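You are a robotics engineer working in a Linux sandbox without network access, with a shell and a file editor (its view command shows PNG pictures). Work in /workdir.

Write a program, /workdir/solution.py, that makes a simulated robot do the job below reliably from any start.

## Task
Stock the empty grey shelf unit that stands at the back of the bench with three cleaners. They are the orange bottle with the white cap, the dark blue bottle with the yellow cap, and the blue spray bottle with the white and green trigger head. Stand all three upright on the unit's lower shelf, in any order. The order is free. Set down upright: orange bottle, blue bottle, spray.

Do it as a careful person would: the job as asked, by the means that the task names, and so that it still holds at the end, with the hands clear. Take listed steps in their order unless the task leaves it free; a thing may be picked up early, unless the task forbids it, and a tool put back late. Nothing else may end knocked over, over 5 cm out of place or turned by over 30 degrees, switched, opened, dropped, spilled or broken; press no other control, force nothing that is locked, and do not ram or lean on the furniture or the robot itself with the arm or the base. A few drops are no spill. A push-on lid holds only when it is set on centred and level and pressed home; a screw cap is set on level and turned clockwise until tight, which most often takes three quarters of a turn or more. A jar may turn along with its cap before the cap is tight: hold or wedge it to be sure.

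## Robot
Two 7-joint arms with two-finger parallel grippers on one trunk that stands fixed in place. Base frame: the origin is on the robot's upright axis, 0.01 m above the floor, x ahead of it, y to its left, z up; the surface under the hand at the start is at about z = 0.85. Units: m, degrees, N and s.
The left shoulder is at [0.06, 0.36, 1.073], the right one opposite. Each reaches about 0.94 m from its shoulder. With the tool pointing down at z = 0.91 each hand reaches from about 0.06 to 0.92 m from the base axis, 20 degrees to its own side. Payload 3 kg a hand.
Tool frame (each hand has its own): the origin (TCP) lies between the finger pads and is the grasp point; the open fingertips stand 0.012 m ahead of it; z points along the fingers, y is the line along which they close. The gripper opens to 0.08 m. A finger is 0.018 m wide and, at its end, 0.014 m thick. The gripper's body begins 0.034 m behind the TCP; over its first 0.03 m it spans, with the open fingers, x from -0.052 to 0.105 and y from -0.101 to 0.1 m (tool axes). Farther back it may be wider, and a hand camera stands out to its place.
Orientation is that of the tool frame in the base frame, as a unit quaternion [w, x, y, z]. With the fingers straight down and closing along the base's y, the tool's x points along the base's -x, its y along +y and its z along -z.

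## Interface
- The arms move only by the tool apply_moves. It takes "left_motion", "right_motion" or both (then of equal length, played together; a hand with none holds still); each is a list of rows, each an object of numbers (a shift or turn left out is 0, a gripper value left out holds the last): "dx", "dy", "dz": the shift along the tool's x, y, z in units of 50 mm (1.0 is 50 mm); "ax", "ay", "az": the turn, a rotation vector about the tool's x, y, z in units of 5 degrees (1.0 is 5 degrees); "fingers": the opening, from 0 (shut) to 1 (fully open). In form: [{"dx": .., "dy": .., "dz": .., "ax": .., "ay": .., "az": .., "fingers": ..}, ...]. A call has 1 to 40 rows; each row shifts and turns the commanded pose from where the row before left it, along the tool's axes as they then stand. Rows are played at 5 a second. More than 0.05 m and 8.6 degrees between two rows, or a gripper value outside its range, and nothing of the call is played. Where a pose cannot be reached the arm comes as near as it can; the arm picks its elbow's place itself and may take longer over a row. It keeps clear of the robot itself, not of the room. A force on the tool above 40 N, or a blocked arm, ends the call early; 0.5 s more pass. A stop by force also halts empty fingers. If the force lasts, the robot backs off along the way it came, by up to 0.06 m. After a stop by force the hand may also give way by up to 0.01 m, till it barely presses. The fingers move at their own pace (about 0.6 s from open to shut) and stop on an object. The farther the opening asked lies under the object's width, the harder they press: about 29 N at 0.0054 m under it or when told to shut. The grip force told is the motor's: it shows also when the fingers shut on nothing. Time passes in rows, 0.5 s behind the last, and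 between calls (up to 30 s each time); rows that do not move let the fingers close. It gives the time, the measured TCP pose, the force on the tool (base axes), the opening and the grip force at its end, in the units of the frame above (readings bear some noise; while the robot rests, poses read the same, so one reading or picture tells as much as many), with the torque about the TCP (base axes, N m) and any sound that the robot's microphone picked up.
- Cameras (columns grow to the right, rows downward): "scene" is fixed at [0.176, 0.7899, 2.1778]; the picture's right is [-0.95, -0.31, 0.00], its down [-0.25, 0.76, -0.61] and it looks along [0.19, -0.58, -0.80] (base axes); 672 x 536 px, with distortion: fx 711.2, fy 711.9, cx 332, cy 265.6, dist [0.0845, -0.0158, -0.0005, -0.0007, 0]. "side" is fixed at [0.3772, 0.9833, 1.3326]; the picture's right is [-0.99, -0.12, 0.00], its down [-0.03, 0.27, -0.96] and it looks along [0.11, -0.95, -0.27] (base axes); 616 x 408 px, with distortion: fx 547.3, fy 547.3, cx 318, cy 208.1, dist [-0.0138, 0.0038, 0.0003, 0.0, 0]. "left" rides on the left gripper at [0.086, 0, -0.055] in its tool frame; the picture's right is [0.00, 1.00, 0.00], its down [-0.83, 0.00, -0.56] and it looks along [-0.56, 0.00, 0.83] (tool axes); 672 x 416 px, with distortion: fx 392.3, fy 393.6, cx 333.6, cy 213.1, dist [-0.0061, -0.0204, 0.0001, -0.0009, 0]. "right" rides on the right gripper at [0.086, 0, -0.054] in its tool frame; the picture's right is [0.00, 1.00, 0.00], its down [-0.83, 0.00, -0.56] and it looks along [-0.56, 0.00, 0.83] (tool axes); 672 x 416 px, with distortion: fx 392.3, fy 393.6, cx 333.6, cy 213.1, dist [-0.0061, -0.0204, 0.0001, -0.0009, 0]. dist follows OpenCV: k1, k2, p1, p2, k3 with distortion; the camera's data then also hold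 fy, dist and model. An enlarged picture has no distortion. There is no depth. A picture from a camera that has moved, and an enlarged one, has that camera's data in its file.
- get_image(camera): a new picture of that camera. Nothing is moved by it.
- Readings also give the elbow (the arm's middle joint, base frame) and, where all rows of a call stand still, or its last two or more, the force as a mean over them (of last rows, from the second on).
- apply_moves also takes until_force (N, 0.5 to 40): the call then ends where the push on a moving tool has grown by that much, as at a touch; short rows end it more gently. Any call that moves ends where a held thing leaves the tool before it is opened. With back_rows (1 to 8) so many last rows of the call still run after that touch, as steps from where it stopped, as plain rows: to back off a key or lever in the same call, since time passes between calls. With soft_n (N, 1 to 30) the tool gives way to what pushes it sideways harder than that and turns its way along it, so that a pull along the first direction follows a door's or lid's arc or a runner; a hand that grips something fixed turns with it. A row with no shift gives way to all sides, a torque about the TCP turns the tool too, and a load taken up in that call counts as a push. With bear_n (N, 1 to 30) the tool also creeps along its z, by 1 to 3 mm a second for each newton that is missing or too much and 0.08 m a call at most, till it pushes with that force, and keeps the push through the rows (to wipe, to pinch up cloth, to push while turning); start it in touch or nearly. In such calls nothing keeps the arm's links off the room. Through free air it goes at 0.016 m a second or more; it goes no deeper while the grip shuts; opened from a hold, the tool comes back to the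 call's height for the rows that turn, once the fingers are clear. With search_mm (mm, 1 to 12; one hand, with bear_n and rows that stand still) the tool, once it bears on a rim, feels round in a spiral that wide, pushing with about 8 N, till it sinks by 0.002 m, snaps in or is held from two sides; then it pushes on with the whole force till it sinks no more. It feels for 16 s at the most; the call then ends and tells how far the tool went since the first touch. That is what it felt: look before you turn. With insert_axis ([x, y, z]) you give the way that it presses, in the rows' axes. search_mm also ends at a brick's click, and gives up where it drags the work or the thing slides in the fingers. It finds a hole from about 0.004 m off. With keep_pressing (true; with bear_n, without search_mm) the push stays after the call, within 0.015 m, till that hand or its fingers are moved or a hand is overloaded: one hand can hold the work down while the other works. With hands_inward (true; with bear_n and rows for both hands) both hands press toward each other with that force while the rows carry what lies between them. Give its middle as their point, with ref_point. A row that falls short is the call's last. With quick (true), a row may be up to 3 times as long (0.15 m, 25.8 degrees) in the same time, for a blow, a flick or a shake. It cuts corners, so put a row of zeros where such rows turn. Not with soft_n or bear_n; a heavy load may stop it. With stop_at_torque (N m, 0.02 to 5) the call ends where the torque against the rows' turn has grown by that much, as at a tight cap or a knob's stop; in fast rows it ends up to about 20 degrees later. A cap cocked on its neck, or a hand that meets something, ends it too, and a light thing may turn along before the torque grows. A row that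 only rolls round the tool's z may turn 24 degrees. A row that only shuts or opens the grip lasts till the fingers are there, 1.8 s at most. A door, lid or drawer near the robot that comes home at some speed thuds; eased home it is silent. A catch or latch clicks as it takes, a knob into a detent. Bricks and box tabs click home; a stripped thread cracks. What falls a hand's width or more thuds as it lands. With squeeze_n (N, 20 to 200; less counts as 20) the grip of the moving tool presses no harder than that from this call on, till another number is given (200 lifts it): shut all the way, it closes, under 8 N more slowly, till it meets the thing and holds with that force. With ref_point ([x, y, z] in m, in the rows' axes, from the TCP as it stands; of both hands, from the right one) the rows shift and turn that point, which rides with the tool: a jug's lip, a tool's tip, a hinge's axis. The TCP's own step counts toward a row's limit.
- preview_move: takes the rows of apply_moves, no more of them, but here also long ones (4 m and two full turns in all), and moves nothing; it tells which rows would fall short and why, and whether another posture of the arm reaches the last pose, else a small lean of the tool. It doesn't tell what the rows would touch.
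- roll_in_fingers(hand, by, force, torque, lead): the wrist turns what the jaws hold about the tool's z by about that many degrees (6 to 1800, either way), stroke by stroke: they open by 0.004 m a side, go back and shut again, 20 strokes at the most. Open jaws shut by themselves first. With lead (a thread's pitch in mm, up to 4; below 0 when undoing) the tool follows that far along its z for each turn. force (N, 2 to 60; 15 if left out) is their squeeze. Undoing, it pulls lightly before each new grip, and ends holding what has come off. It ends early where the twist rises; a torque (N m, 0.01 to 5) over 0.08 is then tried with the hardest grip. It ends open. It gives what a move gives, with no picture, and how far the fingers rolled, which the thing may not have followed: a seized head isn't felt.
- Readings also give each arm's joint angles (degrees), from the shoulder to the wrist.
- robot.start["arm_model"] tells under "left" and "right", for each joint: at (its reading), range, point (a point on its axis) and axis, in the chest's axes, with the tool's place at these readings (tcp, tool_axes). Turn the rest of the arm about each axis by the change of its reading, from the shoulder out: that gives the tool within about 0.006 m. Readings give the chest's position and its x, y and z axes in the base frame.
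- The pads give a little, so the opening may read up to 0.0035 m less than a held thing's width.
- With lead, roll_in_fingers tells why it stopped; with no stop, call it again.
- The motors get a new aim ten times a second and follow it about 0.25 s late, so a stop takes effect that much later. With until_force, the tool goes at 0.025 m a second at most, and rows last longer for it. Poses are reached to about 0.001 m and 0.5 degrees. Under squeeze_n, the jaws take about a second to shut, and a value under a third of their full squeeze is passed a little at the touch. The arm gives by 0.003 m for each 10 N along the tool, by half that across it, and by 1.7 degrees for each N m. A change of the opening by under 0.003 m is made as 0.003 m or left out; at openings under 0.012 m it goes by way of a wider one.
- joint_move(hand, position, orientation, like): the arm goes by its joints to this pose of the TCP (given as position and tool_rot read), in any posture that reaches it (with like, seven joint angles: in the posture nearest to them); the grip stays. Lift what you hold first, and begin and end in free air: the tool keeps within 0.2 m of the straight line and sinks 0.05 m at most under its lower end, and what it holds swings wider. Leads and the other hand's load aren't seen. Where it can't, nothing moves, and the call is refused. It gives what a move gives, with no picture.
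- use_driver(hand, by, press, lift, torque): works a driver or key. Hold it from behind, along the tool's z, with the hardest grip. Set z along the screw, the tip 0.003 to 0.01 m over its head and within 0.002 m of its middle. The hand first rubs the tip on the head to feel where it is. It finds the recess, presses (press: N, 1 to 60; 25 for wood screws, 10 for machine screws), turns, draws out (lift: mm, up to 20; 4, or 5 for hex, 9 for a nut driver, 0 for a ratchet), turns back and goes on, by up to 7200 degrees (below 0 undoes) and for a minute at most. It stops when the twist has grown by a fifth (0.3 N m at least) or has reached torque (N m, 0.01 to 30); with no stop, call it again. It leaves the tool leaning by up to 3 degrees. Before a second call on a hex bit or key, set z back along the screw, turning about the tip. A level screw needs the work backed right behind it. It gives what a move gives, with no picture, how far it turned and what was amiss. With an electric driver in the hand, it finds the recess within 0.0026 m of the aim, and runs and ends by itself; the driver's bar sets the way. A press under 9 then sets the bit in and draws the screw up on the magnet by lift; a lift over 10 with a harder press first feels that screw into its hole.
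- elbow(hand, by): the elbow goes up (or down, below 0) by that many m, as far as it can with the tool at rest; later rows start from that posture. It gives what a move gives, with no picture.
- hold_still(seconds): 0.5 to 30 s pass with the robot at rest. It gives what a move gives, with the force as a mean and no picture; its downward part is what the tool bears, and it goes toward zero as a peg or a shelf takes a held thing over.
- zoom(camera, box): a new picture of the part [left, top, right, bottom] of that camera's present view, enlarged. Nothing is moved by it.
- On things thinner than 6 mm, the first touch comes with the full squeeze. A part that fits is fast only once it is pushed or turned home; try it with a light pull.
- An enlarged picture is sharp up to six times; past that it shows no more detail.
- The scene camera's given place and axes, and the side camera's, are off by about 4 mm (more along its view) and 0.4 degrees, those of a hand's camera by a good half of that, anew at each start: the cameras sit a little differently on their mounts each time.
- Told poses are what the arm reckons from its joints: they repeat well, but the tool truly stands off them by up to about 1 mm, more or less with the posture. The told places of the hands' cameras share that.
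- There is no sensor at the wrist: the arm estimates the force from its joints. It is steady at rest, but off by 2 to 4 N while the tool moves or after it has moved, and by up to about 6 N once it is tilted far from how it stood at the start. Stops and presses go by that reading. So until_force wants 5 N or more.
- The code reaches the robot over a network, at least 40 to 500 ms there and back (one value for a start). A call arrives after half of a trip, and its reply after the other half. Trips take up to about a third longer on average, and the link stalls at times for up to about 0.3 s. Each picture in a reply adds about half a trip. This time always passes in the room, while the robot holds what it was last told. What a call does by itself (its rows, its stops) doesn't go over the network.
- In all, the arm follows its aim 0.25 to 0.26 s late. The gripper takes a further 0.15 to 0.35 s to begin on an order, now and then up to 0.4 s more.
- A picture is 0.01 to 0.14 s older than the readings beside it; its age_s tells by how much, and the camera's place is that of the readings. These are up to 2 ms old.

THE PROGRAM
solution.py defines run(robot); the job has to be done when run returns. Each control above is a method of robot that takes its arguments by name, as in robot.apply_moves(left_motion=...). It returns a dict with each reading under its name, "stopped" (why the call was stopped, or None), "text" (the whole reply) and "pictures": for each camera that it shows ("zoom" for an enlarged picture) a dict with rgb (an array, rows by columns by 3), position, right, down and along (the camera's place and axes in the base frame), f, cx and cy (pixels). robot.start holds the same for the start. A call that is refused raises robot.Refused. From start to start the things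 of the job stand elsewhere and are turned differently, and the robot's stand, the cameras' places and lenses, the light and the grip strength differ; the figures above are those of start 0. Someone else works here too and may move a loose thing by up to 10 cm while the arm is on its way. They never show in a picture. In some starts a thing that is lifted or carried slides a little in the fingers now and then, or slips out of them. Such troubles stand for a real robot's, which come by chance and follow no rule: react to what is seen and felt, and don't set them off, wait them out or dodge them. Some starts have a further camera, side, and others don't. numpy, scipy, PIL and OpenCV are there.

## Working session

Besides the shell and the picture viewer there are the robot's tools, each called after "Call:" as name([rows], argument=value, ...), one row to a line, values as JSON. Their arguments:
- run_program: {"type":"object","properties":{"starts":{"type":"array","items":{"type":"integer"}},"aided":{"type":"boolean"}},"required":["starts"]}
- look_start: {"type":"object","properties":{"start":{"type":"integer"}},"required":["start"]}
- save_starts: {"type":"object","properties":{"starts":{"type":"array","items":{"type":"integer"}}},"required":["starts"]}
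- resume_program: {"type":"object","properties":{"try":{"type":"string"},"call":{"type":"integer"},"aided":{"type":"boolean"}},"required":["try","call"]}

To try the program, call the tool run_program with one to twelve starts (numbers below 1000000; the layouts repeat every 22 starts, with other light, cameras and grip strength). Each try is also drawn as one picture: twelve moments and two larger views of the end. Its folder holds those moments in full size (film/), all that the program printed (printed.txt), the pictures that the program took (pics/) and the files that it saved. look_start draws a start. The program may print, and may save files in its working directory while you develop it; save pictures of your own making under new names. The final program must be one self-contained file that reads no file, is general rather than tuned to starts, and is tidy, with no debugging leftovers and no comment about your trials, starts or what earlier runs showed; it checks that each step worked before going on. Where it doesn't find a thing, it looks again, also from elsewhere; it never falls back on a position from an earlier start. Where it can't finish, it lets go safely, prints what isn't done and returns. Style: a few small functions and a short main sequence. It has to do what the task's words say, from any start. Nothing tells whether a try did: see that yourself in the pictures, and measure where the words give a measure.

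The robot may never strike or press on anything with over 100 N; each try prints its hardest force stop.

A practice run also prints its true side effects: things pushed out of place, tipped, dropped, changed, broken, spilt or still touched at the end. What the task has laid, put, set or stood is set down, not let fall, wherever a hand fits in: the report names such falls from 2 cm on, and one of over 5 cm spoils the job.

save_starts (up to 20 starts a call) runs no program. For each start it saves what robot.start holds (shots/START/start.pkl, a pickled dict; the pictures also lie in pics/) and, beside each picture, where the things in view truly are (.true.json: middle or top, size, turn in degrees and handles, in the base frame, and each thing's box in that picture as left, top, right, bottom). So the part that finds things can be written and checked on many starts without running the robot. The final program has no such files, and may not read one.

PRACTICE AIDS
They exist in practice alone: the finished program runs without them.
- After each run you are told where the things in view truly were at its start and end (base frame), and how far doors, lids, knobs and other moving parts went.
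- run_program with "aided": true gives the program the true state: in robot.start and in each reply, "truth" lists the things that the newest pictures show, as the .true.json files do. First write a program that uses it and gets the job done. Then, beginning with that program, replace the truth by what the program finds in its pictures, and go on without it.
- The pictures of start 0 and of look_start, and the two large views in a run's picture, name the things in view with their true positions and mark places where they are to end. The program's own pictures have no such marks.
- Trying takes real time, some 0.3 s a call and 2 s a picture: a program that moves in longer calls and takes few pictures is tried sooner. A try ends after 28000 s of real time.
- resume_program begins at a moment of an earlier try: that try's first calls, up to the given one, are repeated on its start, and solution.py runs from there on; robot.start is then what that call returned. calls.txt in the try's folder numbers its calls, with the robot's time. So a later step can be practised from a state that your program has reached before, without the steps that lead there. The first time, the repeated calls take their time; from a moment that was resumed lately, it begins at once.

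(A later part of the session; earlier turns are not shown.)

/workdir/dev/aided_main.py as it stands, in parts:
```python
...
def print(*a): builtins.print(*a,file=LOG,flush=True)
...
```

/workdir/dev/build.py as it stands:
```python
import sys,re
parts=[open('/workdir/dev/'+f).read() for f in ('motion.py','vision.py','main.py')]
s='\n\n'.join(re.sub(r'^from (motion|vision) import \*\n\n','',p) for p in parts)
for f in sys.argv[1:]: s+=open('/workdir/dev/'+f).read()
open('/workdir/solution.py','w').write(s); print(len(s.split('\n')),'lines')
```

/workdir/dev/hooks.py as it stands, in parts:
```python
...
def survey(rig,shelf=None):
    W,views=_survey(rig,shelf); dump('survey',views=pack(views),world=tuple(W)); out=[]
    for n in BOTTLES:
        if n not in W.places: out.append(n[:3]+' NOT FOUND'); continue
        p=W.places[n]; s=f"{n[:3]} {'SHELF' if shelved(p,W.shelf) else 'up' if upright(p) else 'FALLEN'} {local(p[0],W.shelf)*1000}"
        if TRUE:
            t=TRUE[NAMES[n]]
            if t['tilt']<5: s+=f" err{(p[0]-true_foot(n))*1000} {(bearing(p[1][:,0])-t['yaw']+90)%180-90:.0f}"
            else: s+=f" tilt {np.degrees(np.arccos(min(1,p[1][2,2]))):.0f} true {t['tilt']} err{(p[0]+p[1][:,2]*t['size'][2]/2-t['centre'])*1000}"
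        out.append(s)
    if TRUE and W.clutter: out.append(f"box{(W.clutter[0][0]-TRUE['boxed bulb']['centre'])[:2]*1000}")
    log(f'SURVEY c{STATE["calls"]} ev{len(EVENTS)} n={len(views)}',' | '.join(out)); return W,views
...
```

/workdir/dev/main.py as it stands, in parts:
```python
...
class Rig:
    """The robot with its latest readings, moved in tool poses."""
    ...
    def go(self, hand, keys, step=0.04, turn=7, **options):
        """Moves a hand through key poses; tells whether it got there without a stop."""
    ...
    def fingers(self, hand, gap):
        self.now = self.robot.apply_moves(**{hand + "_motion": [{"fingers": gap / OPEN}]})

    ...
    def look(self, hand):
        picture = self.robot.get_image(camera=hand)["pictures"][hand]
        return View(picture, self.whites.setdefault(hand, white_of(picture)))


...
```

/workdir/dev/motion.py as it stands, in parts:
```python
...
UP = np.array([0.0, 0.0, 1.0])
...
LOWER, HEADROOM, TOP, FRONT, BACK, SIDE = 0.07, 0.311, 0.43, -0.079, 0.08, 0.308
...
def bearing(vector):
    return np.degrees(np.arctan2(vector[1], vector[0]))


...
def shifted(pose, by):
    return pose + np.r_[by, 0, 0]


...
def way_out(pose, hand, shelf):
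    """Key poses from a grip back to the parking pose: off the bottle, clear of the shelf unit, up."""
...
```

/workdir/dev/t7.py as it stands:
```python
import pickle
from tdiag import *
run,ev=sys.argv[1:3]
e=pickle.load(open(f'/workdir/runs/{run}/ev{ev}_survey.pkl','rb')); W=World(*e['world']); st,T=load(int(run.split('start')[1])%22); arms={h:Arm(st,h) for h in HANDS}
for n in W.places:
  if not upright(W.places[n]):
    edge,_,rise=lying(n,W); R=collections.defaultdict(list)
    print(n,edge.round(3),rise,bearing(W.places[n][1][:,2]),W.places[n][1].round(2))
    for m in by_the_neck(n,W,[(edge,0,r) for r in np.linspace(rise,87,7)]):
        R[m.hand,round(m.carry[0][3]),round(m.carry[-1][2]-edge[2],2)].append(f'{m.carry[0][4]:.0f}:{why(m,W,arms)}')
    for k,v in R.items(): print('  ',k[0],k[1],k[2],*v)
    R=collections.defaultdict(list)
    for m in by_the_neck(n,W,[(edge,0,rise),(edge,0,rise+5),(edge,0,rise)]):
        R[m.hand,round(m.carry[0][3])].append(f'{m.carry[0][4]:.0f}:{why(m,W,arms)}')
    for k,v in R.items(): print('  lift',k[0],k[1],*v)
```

Call:
run_program(starts=[11,13,14,16,17], aided=true)

```text
start 11: the program ran to its end; ended at 320 s after 148 calls; force stops 0; side effects: glass spray tipped; picture: runs/018_start11/film.png
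truly, at the start (base frame, m): bathroom cleaner bottle middle [0.444, 0.232, 0.983], turned -98.0 degrees; lower display shelf top [0.932, 0.112, 0.94], turned -90.0 degrees; toilet gel bottle middle [0.534, -0.208, 0.964], turned -24.0 degrees; glass cleaner spray middle [0.574, 0.181, 0.999], turned -77.0 degrees; front glass spray trigger middle [0.567, 0.212, 1.083], turned to -0.0 degrees (shut 0.0, open 20.0); bathroom cleaner cap middle [0.444, 0.232, 1.084], turned -98.0 degrees; toilet gel cap middle [0.534, -0.208, 1.065], turned -24.0 degrees; boxed bulb middle [0.694, -0.196, 0.927], turned -78.0 degrees; print key middle [0.763, -0.336, 0.972], slid to -0.0 (shut 0.0, open 0.002); clear key middle [0.762, -0.391, 0.972], slid to -0.0 (shut 0.0, open 0.002); labeller roll lid middle [0.849, -0.367, 0.976], turned to -0.0 degrees (shut 0.0, open 105.0)
truly, at the end (base frame, m): bathroom cleaner bottle middle [0.922, 0.109, 1.053], turned 157.0 degrees; lower display shelf top [0.932, 0.112, 0.94], turned -90.0 degrees; toilet gel bottle middle [0.922, -0.016, 1.034], turned 1.0 degrees; glass cleaner spray middle [0.739, 0.227, 0.892], turned -64.0 degrees
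truly, parts that move: front glass spray trigger turns from 0 (shut) to 20 (open) degrees: -0 at the start, -0 to -0 on the way, -0 at the end; print key slides from 0 (shut) to 2 (open) mm: -0 at the start, -0 to -0 on the way, -0 at the end; clear key slides from 0 (shut) to 2 (open) mm: -0 at the start, -0 to -0 on the way, -0 at the end; labeller roll lid turns from 0 (shut) to 105 (open) degrees: -0 at the start, -0 to -0 on the way, -0 at the end; left bench drawer slides from 0 (shut) to 330 (open) mm: 0 at the start, 0 to 0 on the way, 0 at the end
Not on the lower shelf: spray

start 13: the program ran to its end; ended at 222 s after 130 calls; force stops 0; side effects: none; picture: runs/018_start13/film.png
truly, at the start (base frame, m): bathroom cleaner bottle middle [0.412, 0.151, 0.975], turned 19.0 degrees; lower display shelf top [0.906, 0.007, 0.932], turned -86.0 degrees; toilet gel bottle middle [0.498, -0.385, 0.956], turned -37.0 degrees; glass cleaner spray middle [0.666, -0.183, 0.991], turned -148.0 degrees; toilet gel cap middle [0.498, -0.385, 1.057], turned -37.0 degrees; bathroom cleaner cap middle [0.412, 0.151, 1.076], turned 19.0 degrees; front glass spray trigger middle [0.692, -0.166, 1.075], turned to -0.0 degrees (shut 0.0, open 20.0); boxed bulb middle [0.687, -0.32, 0.919], turned -74.0 degrees; print key middle [0.773, -0.454, 0.964], slid to -0.0 (shut 0.0, open 0.002); clear key middle [0.777, -0.509, 0.964], slid to -0.0 (shut 0.0, open 0.002); labeller roll lid middle [0.861, -0.478, 0.968], turned to -0.0 degrees (shut 0.0, open 105.0)
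truly, at the end (base frame, m): bathroom cleaner bottle middle [0.89, 0.005, 1.045], turned -1.0 degrees; lower display shelf top [0.906, 0.007, 0.932], turned -86.0 degrees; toilet gel bottle middle [0.887, 0.129, 1.026], turned -21.0 degrees; glass cleaner spray middle [0.914, -0.118, 1.061], turned -152.0 degrees
truly, parts that move: front glass spray trigger turns from 0 (shut) to 20 (open) degrees: -0 at the start, -0 to -0 on the way, -0 at the end; print key slides from 0 (shut) to 2 (open) mm: -0 at the start, -0 to -0 on the way, -0 at the end; clear key slides from 0 (shut) to 2 (open) mm: -0 at the start, -0 to -0 on the way, -0 at the end; labeller roll lid turns from 0 (shut) to 105 (open) degrees: -0 at the start, -0 to -0 on the way, -0 at the end; left bench drawer slides from 0 (shut) to 330 (open) mm: 0 at the start, 0 to 0 on the way, 0 at the end
All three cleaners stand on the lower shelf.

start 14: the program ran to its end; ended at 398 s after 205 calls; force stops 0; side effects: none; picture: runs/018_start14/film.png
truly, at the start (base frame, m): bathroom cleaner bottle middle [0.327, 0.183, 0.964], turned 22.0 degrees; lower display shelf top [0.857, 0.085, 0.921], turned -87.0 degrees; toilet gel bottle middle [0.259, -0.276, 0.945], turned -164.0 degrees; glass cleaner spray middle [0.338, 0.016, 0.98], turned -51.0 degrees; bathroom cleaner cap middle [0.327, 0.183, 1.065], turned 22.0 degrees; front glass spray trigger middle [0.318, 0.041, 1.064], turned to -0.0 degrees (shut 0.0, open 20.0); print key middle [0.717, -0.374, 0.953], slid to -0.0 (shut 0.0, open 0.002); boxed bulb middle [0.644, -0.238, 0.908], turned -75.0 degrees; clear key middle [0.72, -0.429, 0.953], slid to -0.0 (shut 0.0, open 0.002); labeller roll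 lid middle [0.805, -0.399, 0.957], turned to -0.0 degrees (shut 0.0, open 105.0); toilet gel cap middle [0.259, -0.276, 1.046], turned -164.0 degrees; price labeller middle [0.77, -0.461, 0.958], turned -87.0 degrees
truly, at the end (base frame, m): bathroom cleaner bottle middle [0.847, 0.083, 1.034], turned -39.0 degrees; lower display shelf top [0.857, 0.085, 0.921], turned -87.0 degrees; toilet gel bottle middle [0.84, 0.207, 1.015], turned -22.0 degrees; glass cleaner spray middle [0.846, -0.039, 1.05], turned -40.0 degrees
truly, parts that move: front glass spray trigger turns from 0 (shut) to 20 (open) degrees: -0 at the start, -0 to -0 on the way, -0 at the end; print key slides from 0 (shut) to 2 (open) mm: -0 at the start, -0 to -0 on the way, -0 at the end; clear key slides from 0 (shut) to 2 (open) mm: -0 at the start, -0 to -0 on the way, -0 at the end; labeller roll lid turns from 0 (shut) to 105 (open) degrees: -0 at the start, -0 to -0 on the way, -0 at the end
All three cleaners stand on the lower shelf.

start 16: the program ran to its end; ended at 256 s after 132 calls; force stops 0; side effects: none; picture: runs/018_start16/film.png
truly, at the start (base frame, m): bathroom cleaner bottle middle [0.4, 0.064, 0.981], turned 36.0 degrees; lower display shelf top [0.92, -0.002, 0.938], turned -85.0 degrees; toilet gel bottle middle [0.335, -0.176, 0.962], turned 57.0 degrees; glass cleaner spray middle [0.457, -0.258, 0.997], turned 66.0 degrees; front glass spray trigger middle [0.444, -0.287, 1.081], turned to -0.0 degrees (shut 0.0, open 20.0); bathroom cleaner cap middle [0.4, 0.064, 1.082], turned 36.0 degrees; toilet gel cap middle [0.335, -0.176, 1.063], turned 57.0 degrees; boxed bulb middle [0.776, -0.326, 0.925], turned -73.0 degrees
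truly, at the end (base frame, m): bathroom cleaner bottle middle [0.908, -0.005, 1.051], turned -3.0 degrees; lower display shelf top [0.92, -0.002, 0.938], turned -85.0 degrees; toilet gel bottle middle [0.922, -0.129, 1.032], turned 18.0 degrees; glass cleaner spray middle [0.904, 0.119, 1.067], turned -178.0 degrees
truly, parts that move: front glass spray trigger turns from 0 (shut) to 20 (open) degrees: -0 at the start, -0 to -0 on the way, -0 at the end; left bench drawer slides from 0 (shut) to 330 (open) mm: 0 at the start, 0 to 0 on the way, 0 at the end; print key slides from 0 (shut) to 2 (open) mm: -0 at the start, -0 to -0 on the way, -0 at the end; clear key slides from 0 (shut) to 2 (open) mm: -0 at the start, -0 to -0 on the way, -0 at the end; labeller roll lid turns from 0 (shut) to 105 (open) degrees: -0 at the start, -0 to -0 on the way, -0 at the end
All three cleaners stand on the lower shelf.

start 17: the program ran to its end; ended at 253 s after 128 calls; force stops 0; side effects: glass spray tipped; glass spray was dropped, not set down; picture: runs/018_start17/film.png
truly, at the start (base frame, m): bathroom cleaner bottle middle [0.421, 0.129, 0.98], turned -30.0 degrees; lower display shelf top [0.904, -0.021, 0.937], turned -95.0 degrees; toilet gel bottle middle [0.453, -0.272, 0.961], turned 119.0 degrees; glass cleaner spray middle [0.578, 0.154, 0.996], turned 132.0 degrees; toilet gel cap middle [0.453, -0.272, 1.062], turned 119.0 degrees; front glass spray trigger middle [0.599, 0.131, 1.081], turned to -0.0 degrees (shut 0.0, open 20.0); bathroom cleaner cap middle [0.421, 0.129, 1.082], turned -30.0 degrees; boxed bulb middle [0.68, -0.264, 0.925], turned -83.0 degrees; print key middle [0.697, -0.453, 0.969], slid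 to -0.0 (shut 0.0, open 0.002); clear key middle [0.691, -0.508, 0.969], slid to -0.0 (shut 0.0, open 0.002); labeller roll lid middle [0.78, -0.491, 0.973], turned to -0.0 degrees (shut 0.0, open 105.0); price labeller middle [0.736, -0.548, 0.975], turned -95.0 degrees
truly, at the end (base frame, m): bathroom cleaner bottle middle [0.888, 0.11, 1.05], turned -6.0 degrees; lower display shelf top [0.904, -0.021, 0.937], turned -95.0 degrees; toilet gel bottle middle [0.888, -0.018, 1.031], turned -179.0 degrees; glass cleaner spray middle [0.748, 0.122, 0.89], turned 173.0 degrees
truly, parts that move: front glass spray trigger turns from 0 (shut) to 20 (open) degrees: -0 at the start, -0 to -0 on the way, -0 at the end; print key slides from 0 (shut) to 2 (open) mm: -0 at the start, -0 to -0 on the way, -0 at the end; clear key slides from 0 (shut) to 2 (open) mm: -0 at the start, -0 to -0 on the way, -0 at the end; labeller roll lid turns from 0 (shut) to 105 (open) degrees: -0 at the start, -0 to -0 on the way, -0 at the end; left bench drawer slides from 0 (shut) to 330 (open) mm: 0 at the start, 0 to 0 on the way, 0 at the end
Not on the lower shelf: spray
```

```bash
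cd /workdir/runs; for s in 11 17; do echo ==== $s; tail -n 22 018_start$s/log.txt | cut -c1-230; done; echo === 14;  grep -v '^   c[0-9]' 018_start14/log.txt | grep -v -e homed -e SURVEY| cut -c1-200
```

```text
==== 11
   c108 t=237.6 z=1.172 gap=0.0359 g=23 Fz=-5.8 rel=[ -3.   1. -95.] yaw=179 tilt=0
   c109 t=239.6 z=1.172 gap=0.0359 g=23 Fz=-5.0 rel=[ -5.  -0. -95.] yaw=179 tilt=1
   c110 t=241.6 z=1.173 gap=0.0359 g=24 Fz=-4.6 rel=[ -4.  -0. -95.] yaw=179 tilt=0
   c111 t=243.6 z=1.173 gap=0.0359 g=23 Fz=-5.4 rel=[ -3.  -1. -95.] yaw=179 tilt=0
   c112 t=248.8 z=1.078 gap=0.0359 g=24 Fz=-1.4 rel=[ -3.  -0. -95.] yaw=179 tilt=0 touch
   c113 t=250.2 z=1.077 gap=0.0799 g=0 Fz=0.9 rel=[ -3.   1. -94.] yaw=179 tilt=0
   c114 t=252.0 z=1.141 gap=0.0799 g=0 Fz=1.7 rel=[  26.    0. -158.] yaw=179 tilt=0
   c115 t=256.6 z=1.452 gap=0.0799 g=0 Fz=1.5 rel=[ 481.  -59. -469.] yaw=157 tilt=0
SURVEY c125 ev11 n=6 ora up [-199.   -3.  -70.] err[ 3. -3. -3.] -2 | blu SHELF [ -12. -129.    0.] err[ 1. -3. -2.] -4 | spr FALLEN [-307.   51.  -44.] tilt 92 true 91 err[ 5. -9. -2.] | box[ 3. -2.]
MOVE orange bottle left h-45>-24 d22>22 z1.027 cost 0.15 to [-10.  -4.   0.] 2s
   c128 t=281.8 z=1.028 gap=0.0799 g=0 Fz=-0.7 rel=[ 14.   1. -45.] yaw=-178 tilt=0
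   c129 t=284.1 z=1.028 gap=0.0435 g=39 Fz=1.2 rel=[ 14.  -1. -45.] yaw=-178 tilt=1
   c130 t=285.5 z=1.058 gap=0.0440 g=25 Fz=-6.0 rel=[ 14.   0. -45.] yaw=-178 tilt=1
   c131 t=287.1 z=1.058 gap=0.0440 g=25 Fz=-5.8 rel=[ 15.   1. -45.] yaw=-178 tilt=1
   c132 t=289.1 z=1.121 gap=0.0440 g=25 Fz=-5.3 rel=[ 14.   1. -45.] yaw=-178 tilt=1
   c133 t=291.1 z=1.121 gap=0.0440 g=25 Fz=-5.7 rel=[ 14.   1. -44.] yaw=-178 tilt=1
   c134 t=292.9 z=1.122 gap=0.0435 g=23 Fz=-6.2 rel=[ 16.   1. -47.] yaw=-179 tilt=1
   c135 t=295.0 z=1.100 gap=0.0435 g=23 Fz=-3.3 rel=[ 16.   1. -47.] yaw=-179 tilt=1 touch
   c136 t=296.4 z=1.101 gap=0.0797 g=0 Fz=0.1 rel=[ 14.   2. -48.] yaw=-179 tilt=0
   c137 t=298.2 z=1.100 gap=0.0797 g=0 Fz=0.0 rel=[ 85.   1. -47.] yaw=-179 tilt=0
   c138 t=303.9 z=1.450 gap=0.0797 g=0 Fz=1.4 rel=[ 660.    2. -397.] yaw=177 tilt=0
SURVEY c148 ev13 n=6 ora SHELF [-10.  -4.   0.] err[ 4. -3. -2.] 1 | blu SHELF [ -11. -129.    0.] err[ 2. -3. -2.] -1 | spr FALLEN [-307.   51.  -43.] tilt 92 true 91 err[ 6. -9. -2.] | box[ 4. -2.]
==== 17
   c88 t=177.3 z=1.106 gap=0.0359 g=25 Fz=-2.7 rel=[  3.   1. -95.] yaw=1 tilt=1
   c89 t=179.0 z=1.106 gap=0.0359 g=24 Fz=-2.9 rel=[  3.   0. -96.] yaw=0 tilt=0
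   c90 t=181.4 z=1.076 gap=0.0359 g=25 Fz=-2.9 rel=[  3.   1. -95.] yaw=0 tilt=0 touch
   c91 t=183.2 z=1.076 gap=0.0800 g=0 Fz=1.3 rel=[  4.   1. -95.] yaw=0 tilt=0
   c92 t=184.9 z=1.146 gap=0.0800 g=0 Fz=1.3 rel=[   4.    1. -165.] yaw=0 tilt=0
   c93 t=188.8 z=1.450 gap=0.0800 g=0 Fz=3.0 rel=[ 334. -147. -469.] yaw=-45 tilt=0
SURVEY c103 ev9 n=6 ora up [-351.   68.  -70.] err[-4. -0. -1.] -1 | blu SHELF [-19.   2.   0.] err[-5. -0. -1.] 1 | spr FALLEN [-184.   -3.  -41.] tilt 91 true 91 err[-13.  -2.   3.] | box[-0. -0.]
MOVE orange bottle left h-66>-9 d35>35 z1.034 cost 0.94 to [-10. 127.   0.] 2s
   c106 t=213.1 z=1.033 gap=0.0800 g=0 Fz=2.2 rel=[ 22.   2. -52.] yaw=1 tilt=0
   c107 t=215.1 z=1.033 gap=0.0421 g=25 Fz=1.6 rel=[ 23.   1. -52.] yaw=1 tilt=1
   c108 t=217.0 z=1.129 gap=0.0429 g=14 Fz=-3.8 rel=[ 18.   1. -54.] yaw=1 tilt=4
   c109 t=218.9 z=1.128 gap=0.0429 g=13 Fz=-2.2 rel=[ 17.   1. -53.] yaw=2 tilt=5
   c110 t=220.8 z=1.129 gap=0.0429 g=14 Fz=-4.4 rel=[ 17.   2. -53.] yaw=2 tilt=6
   c111 t=222.9 z=1.127 gap=0.0429 g=14 Fz=-3.6 rel=[ 17.   1. -53.] yaw=2 tilt=6
   c112 t=225.0 z=1.128 gap=0.0429 g=14 Fz=-4.4 rel=[ 17.   1. -53.] yaw=1 tilt=6
   c113 t=226.7 z=1.127 gap=0.0429 g=14 Fz=-3.2 rel=[ 17.   1. -54.] yaw=1 tilt=6
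   c114 t=228.6 z=1.128 gap=0.0425 g=14 Fz=-2.7 rel=[ 18.   1. -53.] yaw=1 tilt=5
   c115 t=230.7 z=1.107 gap=0.0425 g=14 Fz=1.2 rel=[ 17.   1. -54.] yaw=1 tilt=5 touch
   c116 t=232.0 z=1.108 gap=0.0796 g=0 Fz=3.7 rel=[  4.   2. -57.] yaw=3 tilt=0
   c117 t=233.8 z=1.107 gap=0.0796 g=0 Fz=3.8 rel=[ 73.   2. -57.] yaw=3 tilt=0
   c118 t=238.7 z=1.452 gap=0.0796 g=0 Fz=1.8 rel=[ 628.   -5. -402.] yaw=14 tilt=0
SURVEY c128 ev11 n=6 ora SHELF [-31. 129.   0.] err[-5. -1. -1.] -2 | blu SHELF [-19.   2.   0.] err[-5. -0. -1.] 1 | spr FALLEN [-183.   -3.  -42.] tilt 90 true 91 err[-13.  -2.   3.] | box[-1. -0.]
=== 14
MOVE spray right h-49>-57 d90>90 z1.089 cost 0.11 to [-200. -125.  -70.] 4s
   NOT THERE
MOVE spray right h-50>-57 d90>90 z1.089 cost 0.11 to [-200. -125.  -70.] 2s
   STOP call 33 stopped in row 5 (right hand): the held thing left the tool; the commanded pose is now the
MOVE spray right h-50>-57 d90>90 z1.089 cost 0.11 to [-200. -125.  -70.] 4s
   NOT THERE
MOVE spray right h-50>-57 d90>90 z1.089 cost 0.11 to [-200. -125.  -70.] 2s
MOVE spray left h-58>-41 d22>22 z0.958 cost 0.20 to [ -10. -125.    0.] 2s
MOVE orange bottle left h25>-57 d90>90 z1.060 cost 0.24 to [-200.  -73.  -70.] 8s
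MOVE orange bottle left h-61>-41 d22>22 z1.010 cost 0.24 to [-10.  -3.   0.] 1s
MOVE blue bottle left h-130>-27 d40>40 z1.034 cost 0.62 to [-200.  -17.  -70.] 5s
MOVE blue bottle left h-60>-21 d35>35 z0.962 cost 0.40 to [-10. 123.   0.] 1s
```

View /workdir/runs/018_start11/film.png

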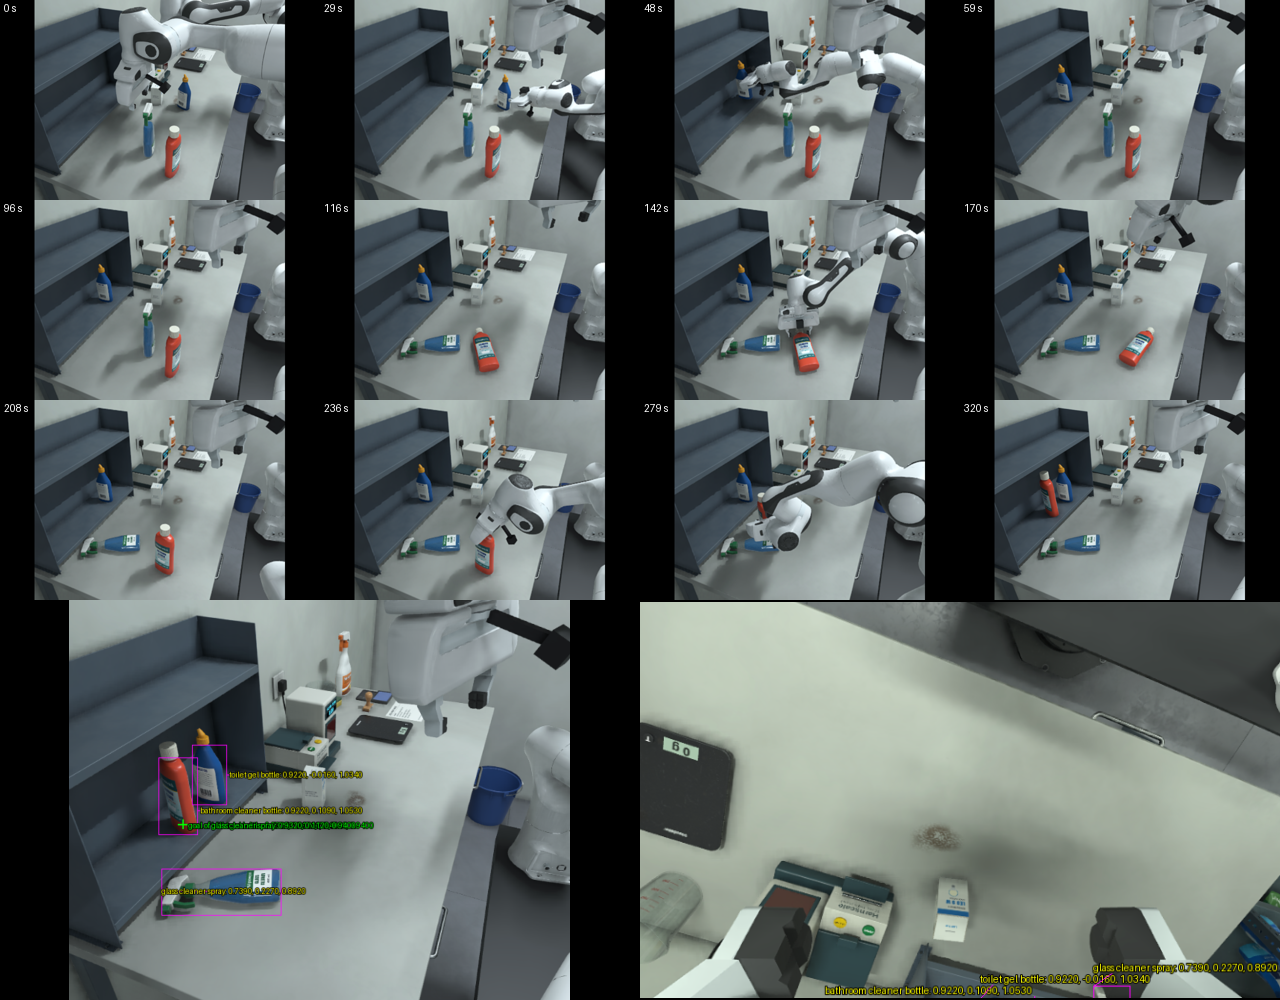

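```bash
cd /workdir/runs; awk '/SURVEY/{n++} n>=2 && n<=3' 018_start11/log.txt | cut -c1-250 | head -24; echo; awk '/SURVEY/{n++} n==3' 018_start17/log.txt | cut -c1-250; grep MOVE 018_start17/log.txt; sed -n 33,50p 018_start11/calls.txt | cut -c1-150; ls 018_start11/film
```

```text
SURVEY c36 ev3 n=6 ora up [-490.  118.  -70.] err[ 2. -2. -3.] 5 | blu SHELF [ -12. -129.    0.] err[ 2. -3. -2.] -1 | spr up [-356.   60.  -70.] err[ 4. -1. -3.] 1 | box[ 4. -2.]
MOVE orange bottle left h57>-23 d65>65 z1.077 cost 0.48 to [-331. -207.  -70.] 23s
   homed
   c40 t=102.9 z=1.078 gap=0.0799 g=0 Fz=1.4 rel=[ -0.   2. -95.] yaw=-155 tilt=0
   c41 t=104.8 z=1.078 gap=0.0359 g=39 Fz=2.2 rel=[ -1.   1. -95.] yaw=-155 tilt=0
   c42 t=106.2 z=1.107 gap=0.0359 g=23 Fz=-5.9 rel=[ -0.   1. -94.] yaw=-155 tilt=0
   MOVED glass cleaner spray [0.574, 0.181, 0.999] -77.0 -> [0.586, 0.183, 1.0] -77.0 5 t 107.9
   STOP call 43 stopped in row 5 (left hand): the held thing left the tool; the commanded pose is now the 
   c43 t=107.9 z=1.108 gap=0.0227 g=0 Fz=0.9 rel=[  40.   15. -134.] yaw=-154 tilt=35
   MOVED glass cleaner spray [0.586, 0.183, 1.0] -77.0 -> [0.739, 0.226, 0.892] -64.0 91 t 109.1
   c44 t=109.1 z=1.108 gap=0.0799 g=0 Fz=1.2 rel=[  25.  -11. -215.] yaw=177 tilt=90
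   c45 t=110.9 z=1.171 gap=0.0799 g=0 Fz=1.2 rel=[  55.  -12. -278.] yaw=177 tilt=90
   c46 t=114.7 z=1.451 gap=0.0799 g=0 Fz=0.9 rel=[ 264.  -94. -558.] yaw=-126 tilt=90
SURVEY c56 ev5 n=6 ora FALLEN [-483.  131.  -44.] tilt 90 true 90 err[ 1. -1.  1.] | blu SHELF [ -11. -129.    0.] err[ 2. -3. -2.] -1 | spr FALLEN [-307.   52.  -44.] tilt 92 true 91 err[ 6. -8. -2.] | box[ 4. -2.]
MOVE orange bottle right h124>79 d70>71 z0.888 cost 0.98 to [-460.  100.  -44.] 2s
   homed
   c60 t=142.4 z=0.888 gap=0.0799 g=0 Fz=0.5 rel=[100.   1.   5.] yaw=91 tilt=90
   c61 t=144.2 z=0.887 gap=0.0367 g=39 Fz=0.4 rel=[100.   1.   6.] yaw=91 tilt=90
   c62 t=145.6 z=0.907 gap=0.0367 g=24 Fz=-3.9 rel=[100.   1.  -4.] yaw=90 tilt=85
   c63 t=147.6 z=0.906 gap=0.0367 g=23 Fz=-1.2 rel=[100.   0.  -4.] yaw=91 tilt=85
   c64 t=149.6 z=0.907 gap=0.0367 g=23 Fz=-1.5 rel=[100.   1.  -4.] yaw=90 tilt=85
   c65 t=150.8 z=0.892 gap=0.0367 g=23 Fz=0.2 rel=[101.   1.   3.] yaw=91 tilt=89
   c66 t=152.8 z=0.892 gap=0.0799 g=0 Fz=2.0 rel=[101.   1.   1.] yaw=90 tilt=90
   c67 t=154.6 z=0.958 gap=0.0799 g=0 Fz=-0.3 rel=[124.   1. -65.] yaw=90 tilt=90

SURVEY c53 ev5 n=6 ora up [-497.  105.  -70.] err[-4. -1. -1.] -2 | blu up [-427. -291.  -70.] err[-3. -1. -1.] -3 | spr FALLEN [-183.   -3.  -41.] tilt 91 true 91 err[-13.  -2.   3.] | box[-0. -1.]
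MOVE blue bottle right h-64>-1 d35>35 z0.978 cost 1.14 to [-10.   0.   0.] 3s
   homed
   c57 t=113.2 z=0.978 gap=0.0800 g=0 Fz=-0.9 rel=[ 21.   2. -17.] yaw=-177 tilt=0
   c58 t=115.0 z=0.978 gap=0.0425 g=25 Fz=-0.5 rel=[ 20.   0. -16.] yaw=-177 tilt=1
   c59 t=116.9 z=1.072 gap=0.0429 g=14 Fz=-5.8 rel=[ 21.   0. -16.] yaw=-178 tilt=1
   c60 t=119.2 z=1.072 gap=0.0429 g=14 Fz=-5.9 rel=[ 21.   1. -17.] yaw=-177 tilt=1
   c61 t=121.5 z=1.072 gap=0.0429 g=14 Fz=-7.3 rel=[ 21.   1. -17.] yaw=-177 tilt=1
   c62 t=123.8 z=1.073 gap=0.0429 g=14 Fz=-4.5 rel=[ 20.   0. -17.] yaw=-178 tilt=2
   c63 t=125.8 z=1.072 gap=0.0429 g=14 Fz=-6.3 rel=[ 21.   1. -17.] yaw=-178 tilt=3
   c64 t=127.7 z=1.072 gap=0.0429 g=14 Fz=-3.6 rel=[ 21.   1. -17.] yaw=-178 tilt=2
   c65 t=129.6 z=1.072 gap=0.0429 g=14 Fz=-4.3 rel=[ 20.   0. -18.] yaw=-178 tilt=3
   c66 t=131.3 z=1.071 gap=0.0429 g=14 Fz=-6.5 rel=[ 20.   1. -17.] yaw=-177 tilt=3
   c67 t=133.7 z=1.072 gap=0.0429 g=13 Fz=-7.7 rel=[ 21.   0. -17.] yaw=-178 tilt=3
   c68 t=135.8 z=1.050 gap=0.0429 g=13 Fz=-4.7 rel=[ 21.   1. -17.] yaw=-178 tilt=3 touch
   c69 t=137.8 z=1.049 gap=0.0800 g=0 Fz=-0.3 rel=[ 15.   2. -17.] yaw=-178 tilt=0
   c70 t=139.6 z=1.050 gap=0.0800 g=0 Fz=-1.4 rel=[ 85.   2. -19.] yaw=-178 tilt=0
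   c71 t=145.3 z=1.453 gap=0.0800 g=0 Fz=-0.7 rel=[ 657.   92. -422.] yaw=161 tilt=0
MOVE spray left h-46>-125 d90>90 z1.105 cost 0.23 to [-270.   70.  -70.] 3s
MOVE spray right h56>29 d35>35 z0.971 cost 0.38 to [-10.   0.   0.] 2s
MOVE blue bottle right h-64>-1 d35>35 z0.978 cost 1.14 to [-10.   0.   0.] 3s
MOVE orange bottle left h-31>-65 d90>90 z1.076 cost 0.16 to [-350.   72.  -70.] 6s
MOVE orange bottle left h-66>-9 d35>35 z1.034 cost 0.94 to [-10. 127.   0.] 2s
33 68.8 s apply_moves
34 69.1 s get_image
35 69.6 s get_image
36 75.0 s apply_moves
37 96.2 s joint_move
38 100.4 s apply_moves
39 100.7 s get_image
40 102.9 s apply_moves
41 104.8 s apply_moves
42 106.2 s apply_moves
43 107.9 s apply_moves
44 109.1 s apply_moves
45 110.9 s apply_moves
46 114.7 s apply_moves
47 116.5 s apply_moves
48 116.8 s get_image
49 117.2 s get_image
50 119.9 s apply_moves
00_0s.png
01_29s.png
02_48s.png
03_59s.png
04_96s.png
05_116s.png
06_142s.png
07_170s.png
08_208s.png
09_236s.png
10_279s.png
11_320s.png
```

```bash
cd /workdir/runs; awk '/SURVEY/{n++} n==2' 018_start17/log.txt | cut -c1-200 | tail -n +2; echo; for f in 01[2-8]*/log.txt; do if grep -q 'left the tool' $f; then echo $f; grep -B1 -A2 'left the tool' $f | grep -v STOP | cut -c1-130; fi; done; grep -l "left the tool" 00*/printed.txt 01*/printed.txt | wc -l
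```

```text
MOVE spray right h56>29 d35>35 z0.971 cost 0.38 to [-10.   0.   0.] 2s
   homed
   c37 t=72.3 z=0.970 gap=0.0800 g=0 Fz=-2.5 rel=[18. -3. 26.] yaw=-2 tilt=0
   c38 t=74.5 z=0.971 gap=0.0441 g=24 Fz=-1.2 rel=[19. -0. 26.] yaw=-3 tilt=1
   c39 t=75.8 z=1.001 gap=0.0441 g=25 Fz=-8.1 rel=[18.  0. 26.] yaw=-3 tilt=1
   STOP call 40 stopped in row 5 (right hand): the held thing left the tool; the commanded pose is now the
   c40 t=77.5 z=1.001 gap=0.0402 g=0 Fz=-2.5 rel=[ 127.   19. -111.] yaw=114 tilt=92
   c41 t=79.0 z=1.001 gap=0.0800 g=0 Fz=-1.8 rel=[ 129.   19. -111.] yaw=116 tilt=91
   c42 t=80.7 z=1.001 gap=0.0800 g=0 Fz=-1.8 rel=[ 199.   19. -111.] yaw=117 tilt=91
   c43 t=85.8 z=1.450 gap=0.0800 g=0 Fz=-0.6 rel=[ 575.  272. -560.] yaw=153 tilt=91

013_start3/log.txt
   c63 t=134.3 z=1.115 gap=0.0241 Fz=2.4 rel=[  -5.    1. -117.] yaw=-0 tilt=0
   c64 t=135.5 z=1.145 gap=0.0000 Fz=-0.7 rel=[  -5.    1. -147.] yaw=-1 tilt=1
   c65 t=137.2 z=1.145 gap=0.0801 Fz=-0.7 rel=[  -5.    3. -147.] yaw=-1 tilt=0
013_start6/log.txt
   c63 t=116.1 z=1.095 gap=0.0240 Fz=0.3 rel=[   6.    1. -113.] yaw=180 tilt=1
   c64 t=117.3 z=1.126 gap=0.0000 Fz=-0.5 rel=[   7.   -2. -145.] yaw=180 tilt=0
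   c65 t=118.7 z=1.126 gap=0.0798 Fz=-0.4 rel=[   7.   -1. -145.] yaw=180 tilt=0
013_start8/log.txt
   c16 t=30.7 z=1.140 gap=0.0240 Fz=-4.9 rel=[  -4.   -0. -118.] yaw=-1 tilt=0
   c17 t=32.5 z=1.140 gap=0.0000 Fz=-0.4 rel=[ -22.  -46. -148.] yaw=-15 tilt=0
   c18 t=33.9 z=1.140 gap=0.0800 Fz=-0.3 rel=[ -22.  -46. -148.] yaw=-15 tilt=0
--
   c80 t=149.2 z=1.076 gap=0.0360 Fz=0.5 rel=[  -2.   -0. -100.] yaw=179 tilt=0
   c81 t=150.4 z=1.107 gap=0.0000 Fz=-0.4 rel=[   9.   -1. -131.] yaw=174 tilt=0
   c82 t=152.1 z=1.107 gap=0.0796 Fz=-1.6 rel=[   9.   -1. -131.] yaw=174 tilt=0
014_start17/log.txt
   c15 t=30.2 z=1.105 gap=0.0242 Fz=2.4 rel=[   9.    0. -108.] yaw=180 tilt=0
   c16 t=32.1 z=1.137 gap=0.0000 Fz=2.1 rel=[   4.   -4. -141.] yaw=180 tilt=0
   c17 t=33.8 z=1.137 gap=0.0800 Fz=2.6 rel=[   4.   -7. -140.] yaw=180 tilt=1
--
   c57 t=149.9 z=0.971 gap=0.0441 Fz=-1.9 rel=[18.  0. 26.] yaw=-2 tilt=1
   c58 t=152.5 z=1.000 gap=0.0000 Fz=-1.5 rel=[55. 35.  1.] yaw=-7 tilt=26
   c59 t=154.4 z=1.000 gap=0.0800 Fz=-1.5 rel=[  52.  187. -110.] yaw=-35 tilt=91
015_start17/log.txt
25.1
   c3 t=152.1 z=1.001 gap=0.0413 Fz=-1.0 rel=[22. -0. -0.] yaw=-3 tilt=7
0.0
018_start11/log.txt
   MOVED glass cleaner spray [0.574, 0.181, 0.999] -77.0 -> [0.586, 0.183, 1.0] -77.0 5 t 107.9
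   c43 t=107.9 z=1.108 gap=0.0227 g=0 Fz=0.9 rel=[  40.   15. -134.] yaw=-154 tilt=35
   MOVED glass cleaner spray [0.586, 0.183, 1.0] -77.0 -> [0.739, 0.226, 0.892] -64.0 91 t 109.1
018_start14/log.txt
   c32 t=59.3 z=1.118 gap=0.0240 g=25 Fz=-5.6 rel=[  -7.    0. -108.] yaw=0 tilt=0
   c33 t=61.0 z=1.118 gap=0.0206 g=0 Fz=-0.9 rel=[ -44.  -31. -138.] yaw=1 tilt=1
   c34 t=62.6 z=1.118 gap=0.0800 g=0 Fz=-1.0 rel=[ -43.  -33. -138.] yaw=1 tilt=0
018_start17/log.txt
   c39 t=75.8 z=1.001 gap=0.0441 g=25 Fz=-8.1 rel=[18.  0. 26.] yaw=-3 tilt=1
   c40 t=77.5 z=1.001 gap=0.0402 g=0 Fz=-2.5 rel=[ 127.   19. -111.] yaw=114 tilt=92
   c41 t=79.0 z=1.001 gap=0.0800 g=0 Fz=-1.8 rel=[ 129.   19. -111.] yaw=116 tilt=91
1
```

```bash
cd /workdir/dev; cat > x_slide.py <<'E'

def _run(robot):
    rig=Rig(robot); W,views=survey(rig); n='spray'; hand='left'; STATE.update(held=n,hand=hand)
    foot,A=W.places[n]; p=foot+0.08*A[:,2]; z=W.shelf[0][2]-LOWER
    pose=np.r_[p[:2],z+0.075,bearing(W.shelf[1][:,0])-10,60]
    back,out,up,_=way_out(pose,hand,W.shelf); rig.fingers(hand,0.0)
    rig.go(hand,[up,out,back,pose]); rig.look(hand)
    rig.go(hand,[shifted(pose,-0.05*UP)],0.005,until_force=10); print(rig.now['left_ft_force'])
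    for k in range(4):
        rig.go(hand,[shifted(rig.pose(hand),-0.03*W.shelf[1][:,0])],0.006); print(rig.now['left_ft_force'],rig.pose(hand)*1000)
    rig.go(hand,[shifted(rig.pose(hand),0.05*UP)])
E
python build.py hooks.py x_slide.py; grep -n "commanded pose" -r ../runs/018_start17/*.txt | head -2; export OMP_NUM_THREADS=1;  python t7.py 018_start11 13; python t7.py 018_start17 11
```

```text
824 lines
../runs/018_start17/log.txt:20:   STOP call 40 stopped in row 5 (right hand): the held thing left the tool; the commanded pose is now the
spray [0.628 0.162 0.867] -1.7258861145769209 25.76353405755693 [[ 0.43 -0.02  0.9 ]
 [-0.9  -0.02  0.43]
 [ 0.01 -1.   -0.03]]
   left 26 0.16 107:body1 8 100:body0 10 92:body0 10 82:body0 10
   left 26 0.15 100:body0 11 92:body0 11 82:body0 11
   right 26 0.16 107:body1 8 100:body0 10 92:body0 10 82:body0 10
   right 26 0.15 100:body0 11 92:body0 11 82:body0 11
  lift left 26 107:body1 8 100:body0 10 92:body0 10 82:body0 10 100:body0 11 92:body0 11 82:body0 11
  lift right 26 107:body1 8 100:body0 10 92:body0 10 82:body0 10 100:body0 11 92:body0 11 82:body0 11
spray [ 0.719 -0.008  0.866] -0.4716927384997679 83.00398588272897 [[-0.99 -0.01  0.12]
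 [ 0.12  0.01  0.99]
 [-0.01  1.   -0.01]]
   left -97 0.16 75:body9 -5 82:body9 -5 90:body9 -5 100:body8 -33
   left -97 0.15 82:body9 -5 90:body8 -8 100:body8 -48
   right 83 0.16 105:body9 -5 98:body9 -5 90:body9 -5 80:body8 -33
   right 83 0.15 98:body9 -5 90:body8 -8 80:body8 -48
  lift left -97 75:body1 -4 82:body9 -4 90:body9 -4 100:body9 -4 82:body9 -4 90:body9 -4 100:body9 -5
  lift right 83 105:body1 -4 98:body9 -4 90:body9 -4 80:body9 -4 98:body9 -4 90:body9 -4 80:body9 -5
```

Call:
resume_program(try="018_start17", call=128, aided=true)

```text
start 17: the program crashed; ended at 269 s after 10 calls; force stops 0; side effects: glass spray tipped; glass spray was dropped, not set down; picture: runs/019_start17/film.png
truly, at the start (base frame, m): bathroom cleaner bottle middle [0.421, 0.129, 0.98], turned -30.0 degrees; lower display shelf top [0.904, -0.021, 0.937], turned -95.0 degrees; toilet gel bottle middle [0.453, -0.272, 0.961], turned 119.0 degrees; glass cleaner spray middle [0.578, 0.154, 0.996], turned 132.0 degrees; toilet gel cap middle [0.453, -0.272, 1.062], turned 119.0 degrees; front glass spray trigger middle [0.599, 0.131, 1.081], turned to -0.0 degrees (shut 0.0, open 20.0); bathroom cleaner cap middle [0.421, 0.129, 1.082], turned -30.0 degrees; boxed bulb middle [0.68, -0.264, 0.925], turned -83.0 degrees; print key middle [0.697, -0.453, 0.969], slid to -0.0 (shut 0.0, open 0.002); clear key middle [0.691, -0.508, 0.969], slid to -0.0 (shut 0.0, open 0.002); labeller roll lid middle [0.78, -0.491, 0.973], turned to -0.0 degrees (shut 0.0, open 105.0); price labeller middle [0.736, -0.548, 0.975], turned -95.0 degrees
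truly, at the end (base frame, m): bathroom cleaner bottle middle [0.888, 0.11, 1.05], turned -6.0 degrees; lower display shelf top [0.904, -0.021, 0.937], turned -95.0 degrees; toilet gel bottle middle [0.888, -0.018, 1.031], turned -179.0 degrees; glass cleaner spray middle [0.748, 0.122, 0.89], turned 173.0 degrees
truly, parts that move: front glass spray trigger turns from 0 (shut) to 20 (open) degrees: -0 at the start, -0 to -0 on the way, -0 at the end; print key slides from 0 (shut) to 2 (open) mm: -0 at the start, -0 to -0 on the way, -0 at the end; clear key slides from 0 (shut) to 2 (open) mm: -0 at the start, -0 to -0 on the way, -0 at the end; labeller roll lid turns from 0 (shut) to 105 (open) degrees: -0 at the start, -0 to -0 on the way, -0 at the end; left bench drawer slides from 0 (shut) to 330 (open) mm: 0 at the start, 0 to 0 on the way, 0 at the end
Traceback (most recent call last):
  File "solution.py", line 811, in run
    try: _run(Spy(robot))
         ~~~~^^^^^^^^^^^^
  File "solution.py", line 815, in _run
    rig=Rig(robot); W,views=survey(rig); n='spray'; hand='left'; STATE.update(held=n,hand=hand)
                            ~~~~~~^^^^^
  File "solution.py", line 794, in survey
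    if TRUE and W.clutter: out.append(f"box{(W.clutter[0][0]-TRUE['boxed bulb']['centre'])[:2]*1000}")
                                                             ~~~~^^^^^^^^^^^^^^
KeyError: 'boxed bulb'
```

```bash
cd /workdir/dev; sed -i "s/if TRUE and W.clutter:/if 'boxed bulb' in TRUE and W.clutter:/; s/        if TRUE:/        if NAMES[n] in TRUE:/" hooks.py; python build.py hooks.py x_slide.py
```

```text
824 lines
```

Call:
resume_program(try="018_start17", call=128, aided=true)

```text
start 17: the program ran to its end; ended at 288 s after 19 calls; force stops 0; side effects: glass spray tipped; glass spray was dropped, not set down; picture: runs/020_start17/film.png
truly, at the start (base frame, m): bathroom cleaner bottle middle [0.421, 0.129, 0.98], turned -30.0 degrees; lower display shelf top [0.904, -0.021, 0.937], turned -95.0 degrees; toilet gel bottle middle [0.453, -0.272, 0.961], turned 119.0 degrees; glass cleaner spray middle [0.578, 0.154, 0.996], turned 132.0 degrees; toilet gel cap middle [0.453, -0.272, 1.062], turned 119.0 degrees; front glass spray trigger middle [0.599, 0.131, 1.081], turned to -0.0 degrees (shut 0.0, open 20.0); bathroom cleaner cap middle [0.421, 0.129, 1.082], turned -30.0 degrees; boxed bulb middle [0.68, -0.264, 0.925], turned -83.0 degrees; print key middle [0.697, -0.453, 0.969], slid to -0.0 (shut 0.0, open 0.002); clear key middle [0.691, -0.508, 0.969], slid to -0.0 (shut 0.0, open 0.002); labeller roll lid middle [0.78, -0.491, 0.973], turned to -0.0 degrees (shut 0.0, open 105.0); price labeller middle [0.736, -0.548, 0.975], turned -95.0 degrees
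truly, at the end (base frame, m): bathroom cleaner bottle middle [0.888, 0.11, 1.05], turned -6.0 degrees; lower display shelf top [0.904, -0.021, 0.937], turned -95.0 degrees; toilet gel bottle middle [0.888, -0.018, 1.031], turned -179.0 degrees; glass cleaner spray middle [0.748, 0.122, 0.89], turned 173.0 degrees; front glass spray trigger middle [0.79, 0.201, 0.886], turned to -0.0 degrees (shut 0.0, open 20.0); toilet gel cap middle [0.888, -0.018, 1.132], turned -179.0 degrees; bathroom cleaner cap middle [0.888, 0.11, 1.152], turned -6.0 degrees; left bench drawer middle [0.403, -0.054, 0.748], slid to 0.0 (shut 0.0, open 0.33); boxed bulb middle [0.68, -0.264, 0.925], turned -83.0 degrees
truly, parts that move: front glass spray trigger turns from 0 (shut) to 20 (open) degrees: -0 at the start, -0 to -0 on the way, -0 at the end; print key slides from 0 (shut) to 2 (open) mm: -0 at the start, -0 to -0 on the way, -0 at the end; clear key slides from 0 (shut) to 2 (open) mm: -0 at the start, -0 to -0 on the way, -0 at the end; labeller roll lid turns from 0 (shut) to 105 (open) degrees: -0 at the start, -0 to -0 on the way, -0 at the end; left bench drawer slides from 0 (shut) to 330 (open) mm: 0 at the start, 0 to 0 on the way, 0 at the end
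[0.1, 0.8, 3.1]
[-0.2, -0.5, 3.0] [   698.     71.    930. -15215.  60081.]
[-1.4, 0.2, 2.3] [   667.     74.    930. -15215.  60081.]
[-0.8, 0.8, 2.5] [   638.     76.    929. -15215.  60081.]
[-0.4, -1.2, 3.7] [   608.     79.    930. -15215.  60081.]
```

```bash
cd /workdir/runs; cat 020_start17/log.txt | cut -c1-220
```

```text
SURVEY c10 ev1 n=6 ora SHELF [-31. 130.   0.] err[-6. -0. -1.] -0 | blu SHELF [-19.   2.   0.] err[-5.  0. -1.] 1 | spr FALLEN [-183.   -2.  -41.] tilt 91 true 91 err[-13.  -2.   3.]
   c11 t=271.2 z=1.451 gap=0.0000 g=20 Fz=1.3 rel=[ 492.  -41. -561.] yaw=-167 tilt=91
   c12 t=276.7 z=0.940 gap=0.0000 g=19 Fz=1.8 rel=[  6.  57. -50.] yaw=-172 tilt=91
   c14 t=278.7 z=0.930 gap=0.0000 g=20 Fz=3.1 rel=[  6.  57. -40.] yaw=-172 tilt=91 touch
   c15 t=280.6 z=0.930 gap=0.0000 g=20 Fz=3.0 rel=[ 35.  62. -40.] yaw=-172 tilt=91
   c16 t=282.5 z=0.930 gap=0.0000 g=20 Fz=2.3 rel=[ 65.  68. -40.] yaw=-172 tilt=91
   c17 t=284.4 z=0.929 gap=0.0000 g=20 Fz=2.5 rel=[ 94.  73. -39.] yaw=-172 tilt=91
   c18 t=286.3 z=0.930 gap=0.0000 g=20 Fz=3.7 rel=[124.  78. -40.] yaw=-172 tilt=91
   c19 t=287.6 z=0.980 gap=0.0000 g=20 Fz=0.8 rel=[124.  79. -90.] yaw=-172 tilt=91
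```

```bash
cd /workdir/dev; sed -i "s/    for k in range(4):/    rig.go(hand,[shifted(rig.pose(hand),-0.005*UP)]); print(rig.now['left_ft_force'],rig.pose(hand)*1000)\n    for k in range(1):/; s/rig.go(hand,\[shifted(rig.pose(hand),-0.03\*W.shelf\[1\]\[:,0\])\],0.006)/rig.go(hand,[shifted(rig.pose(hand),-0.12*W.shelf[1][:,0])],0.006)/" x_slide.py; python build.py hooks.py x_slide.py
```

```text
825 lines
```

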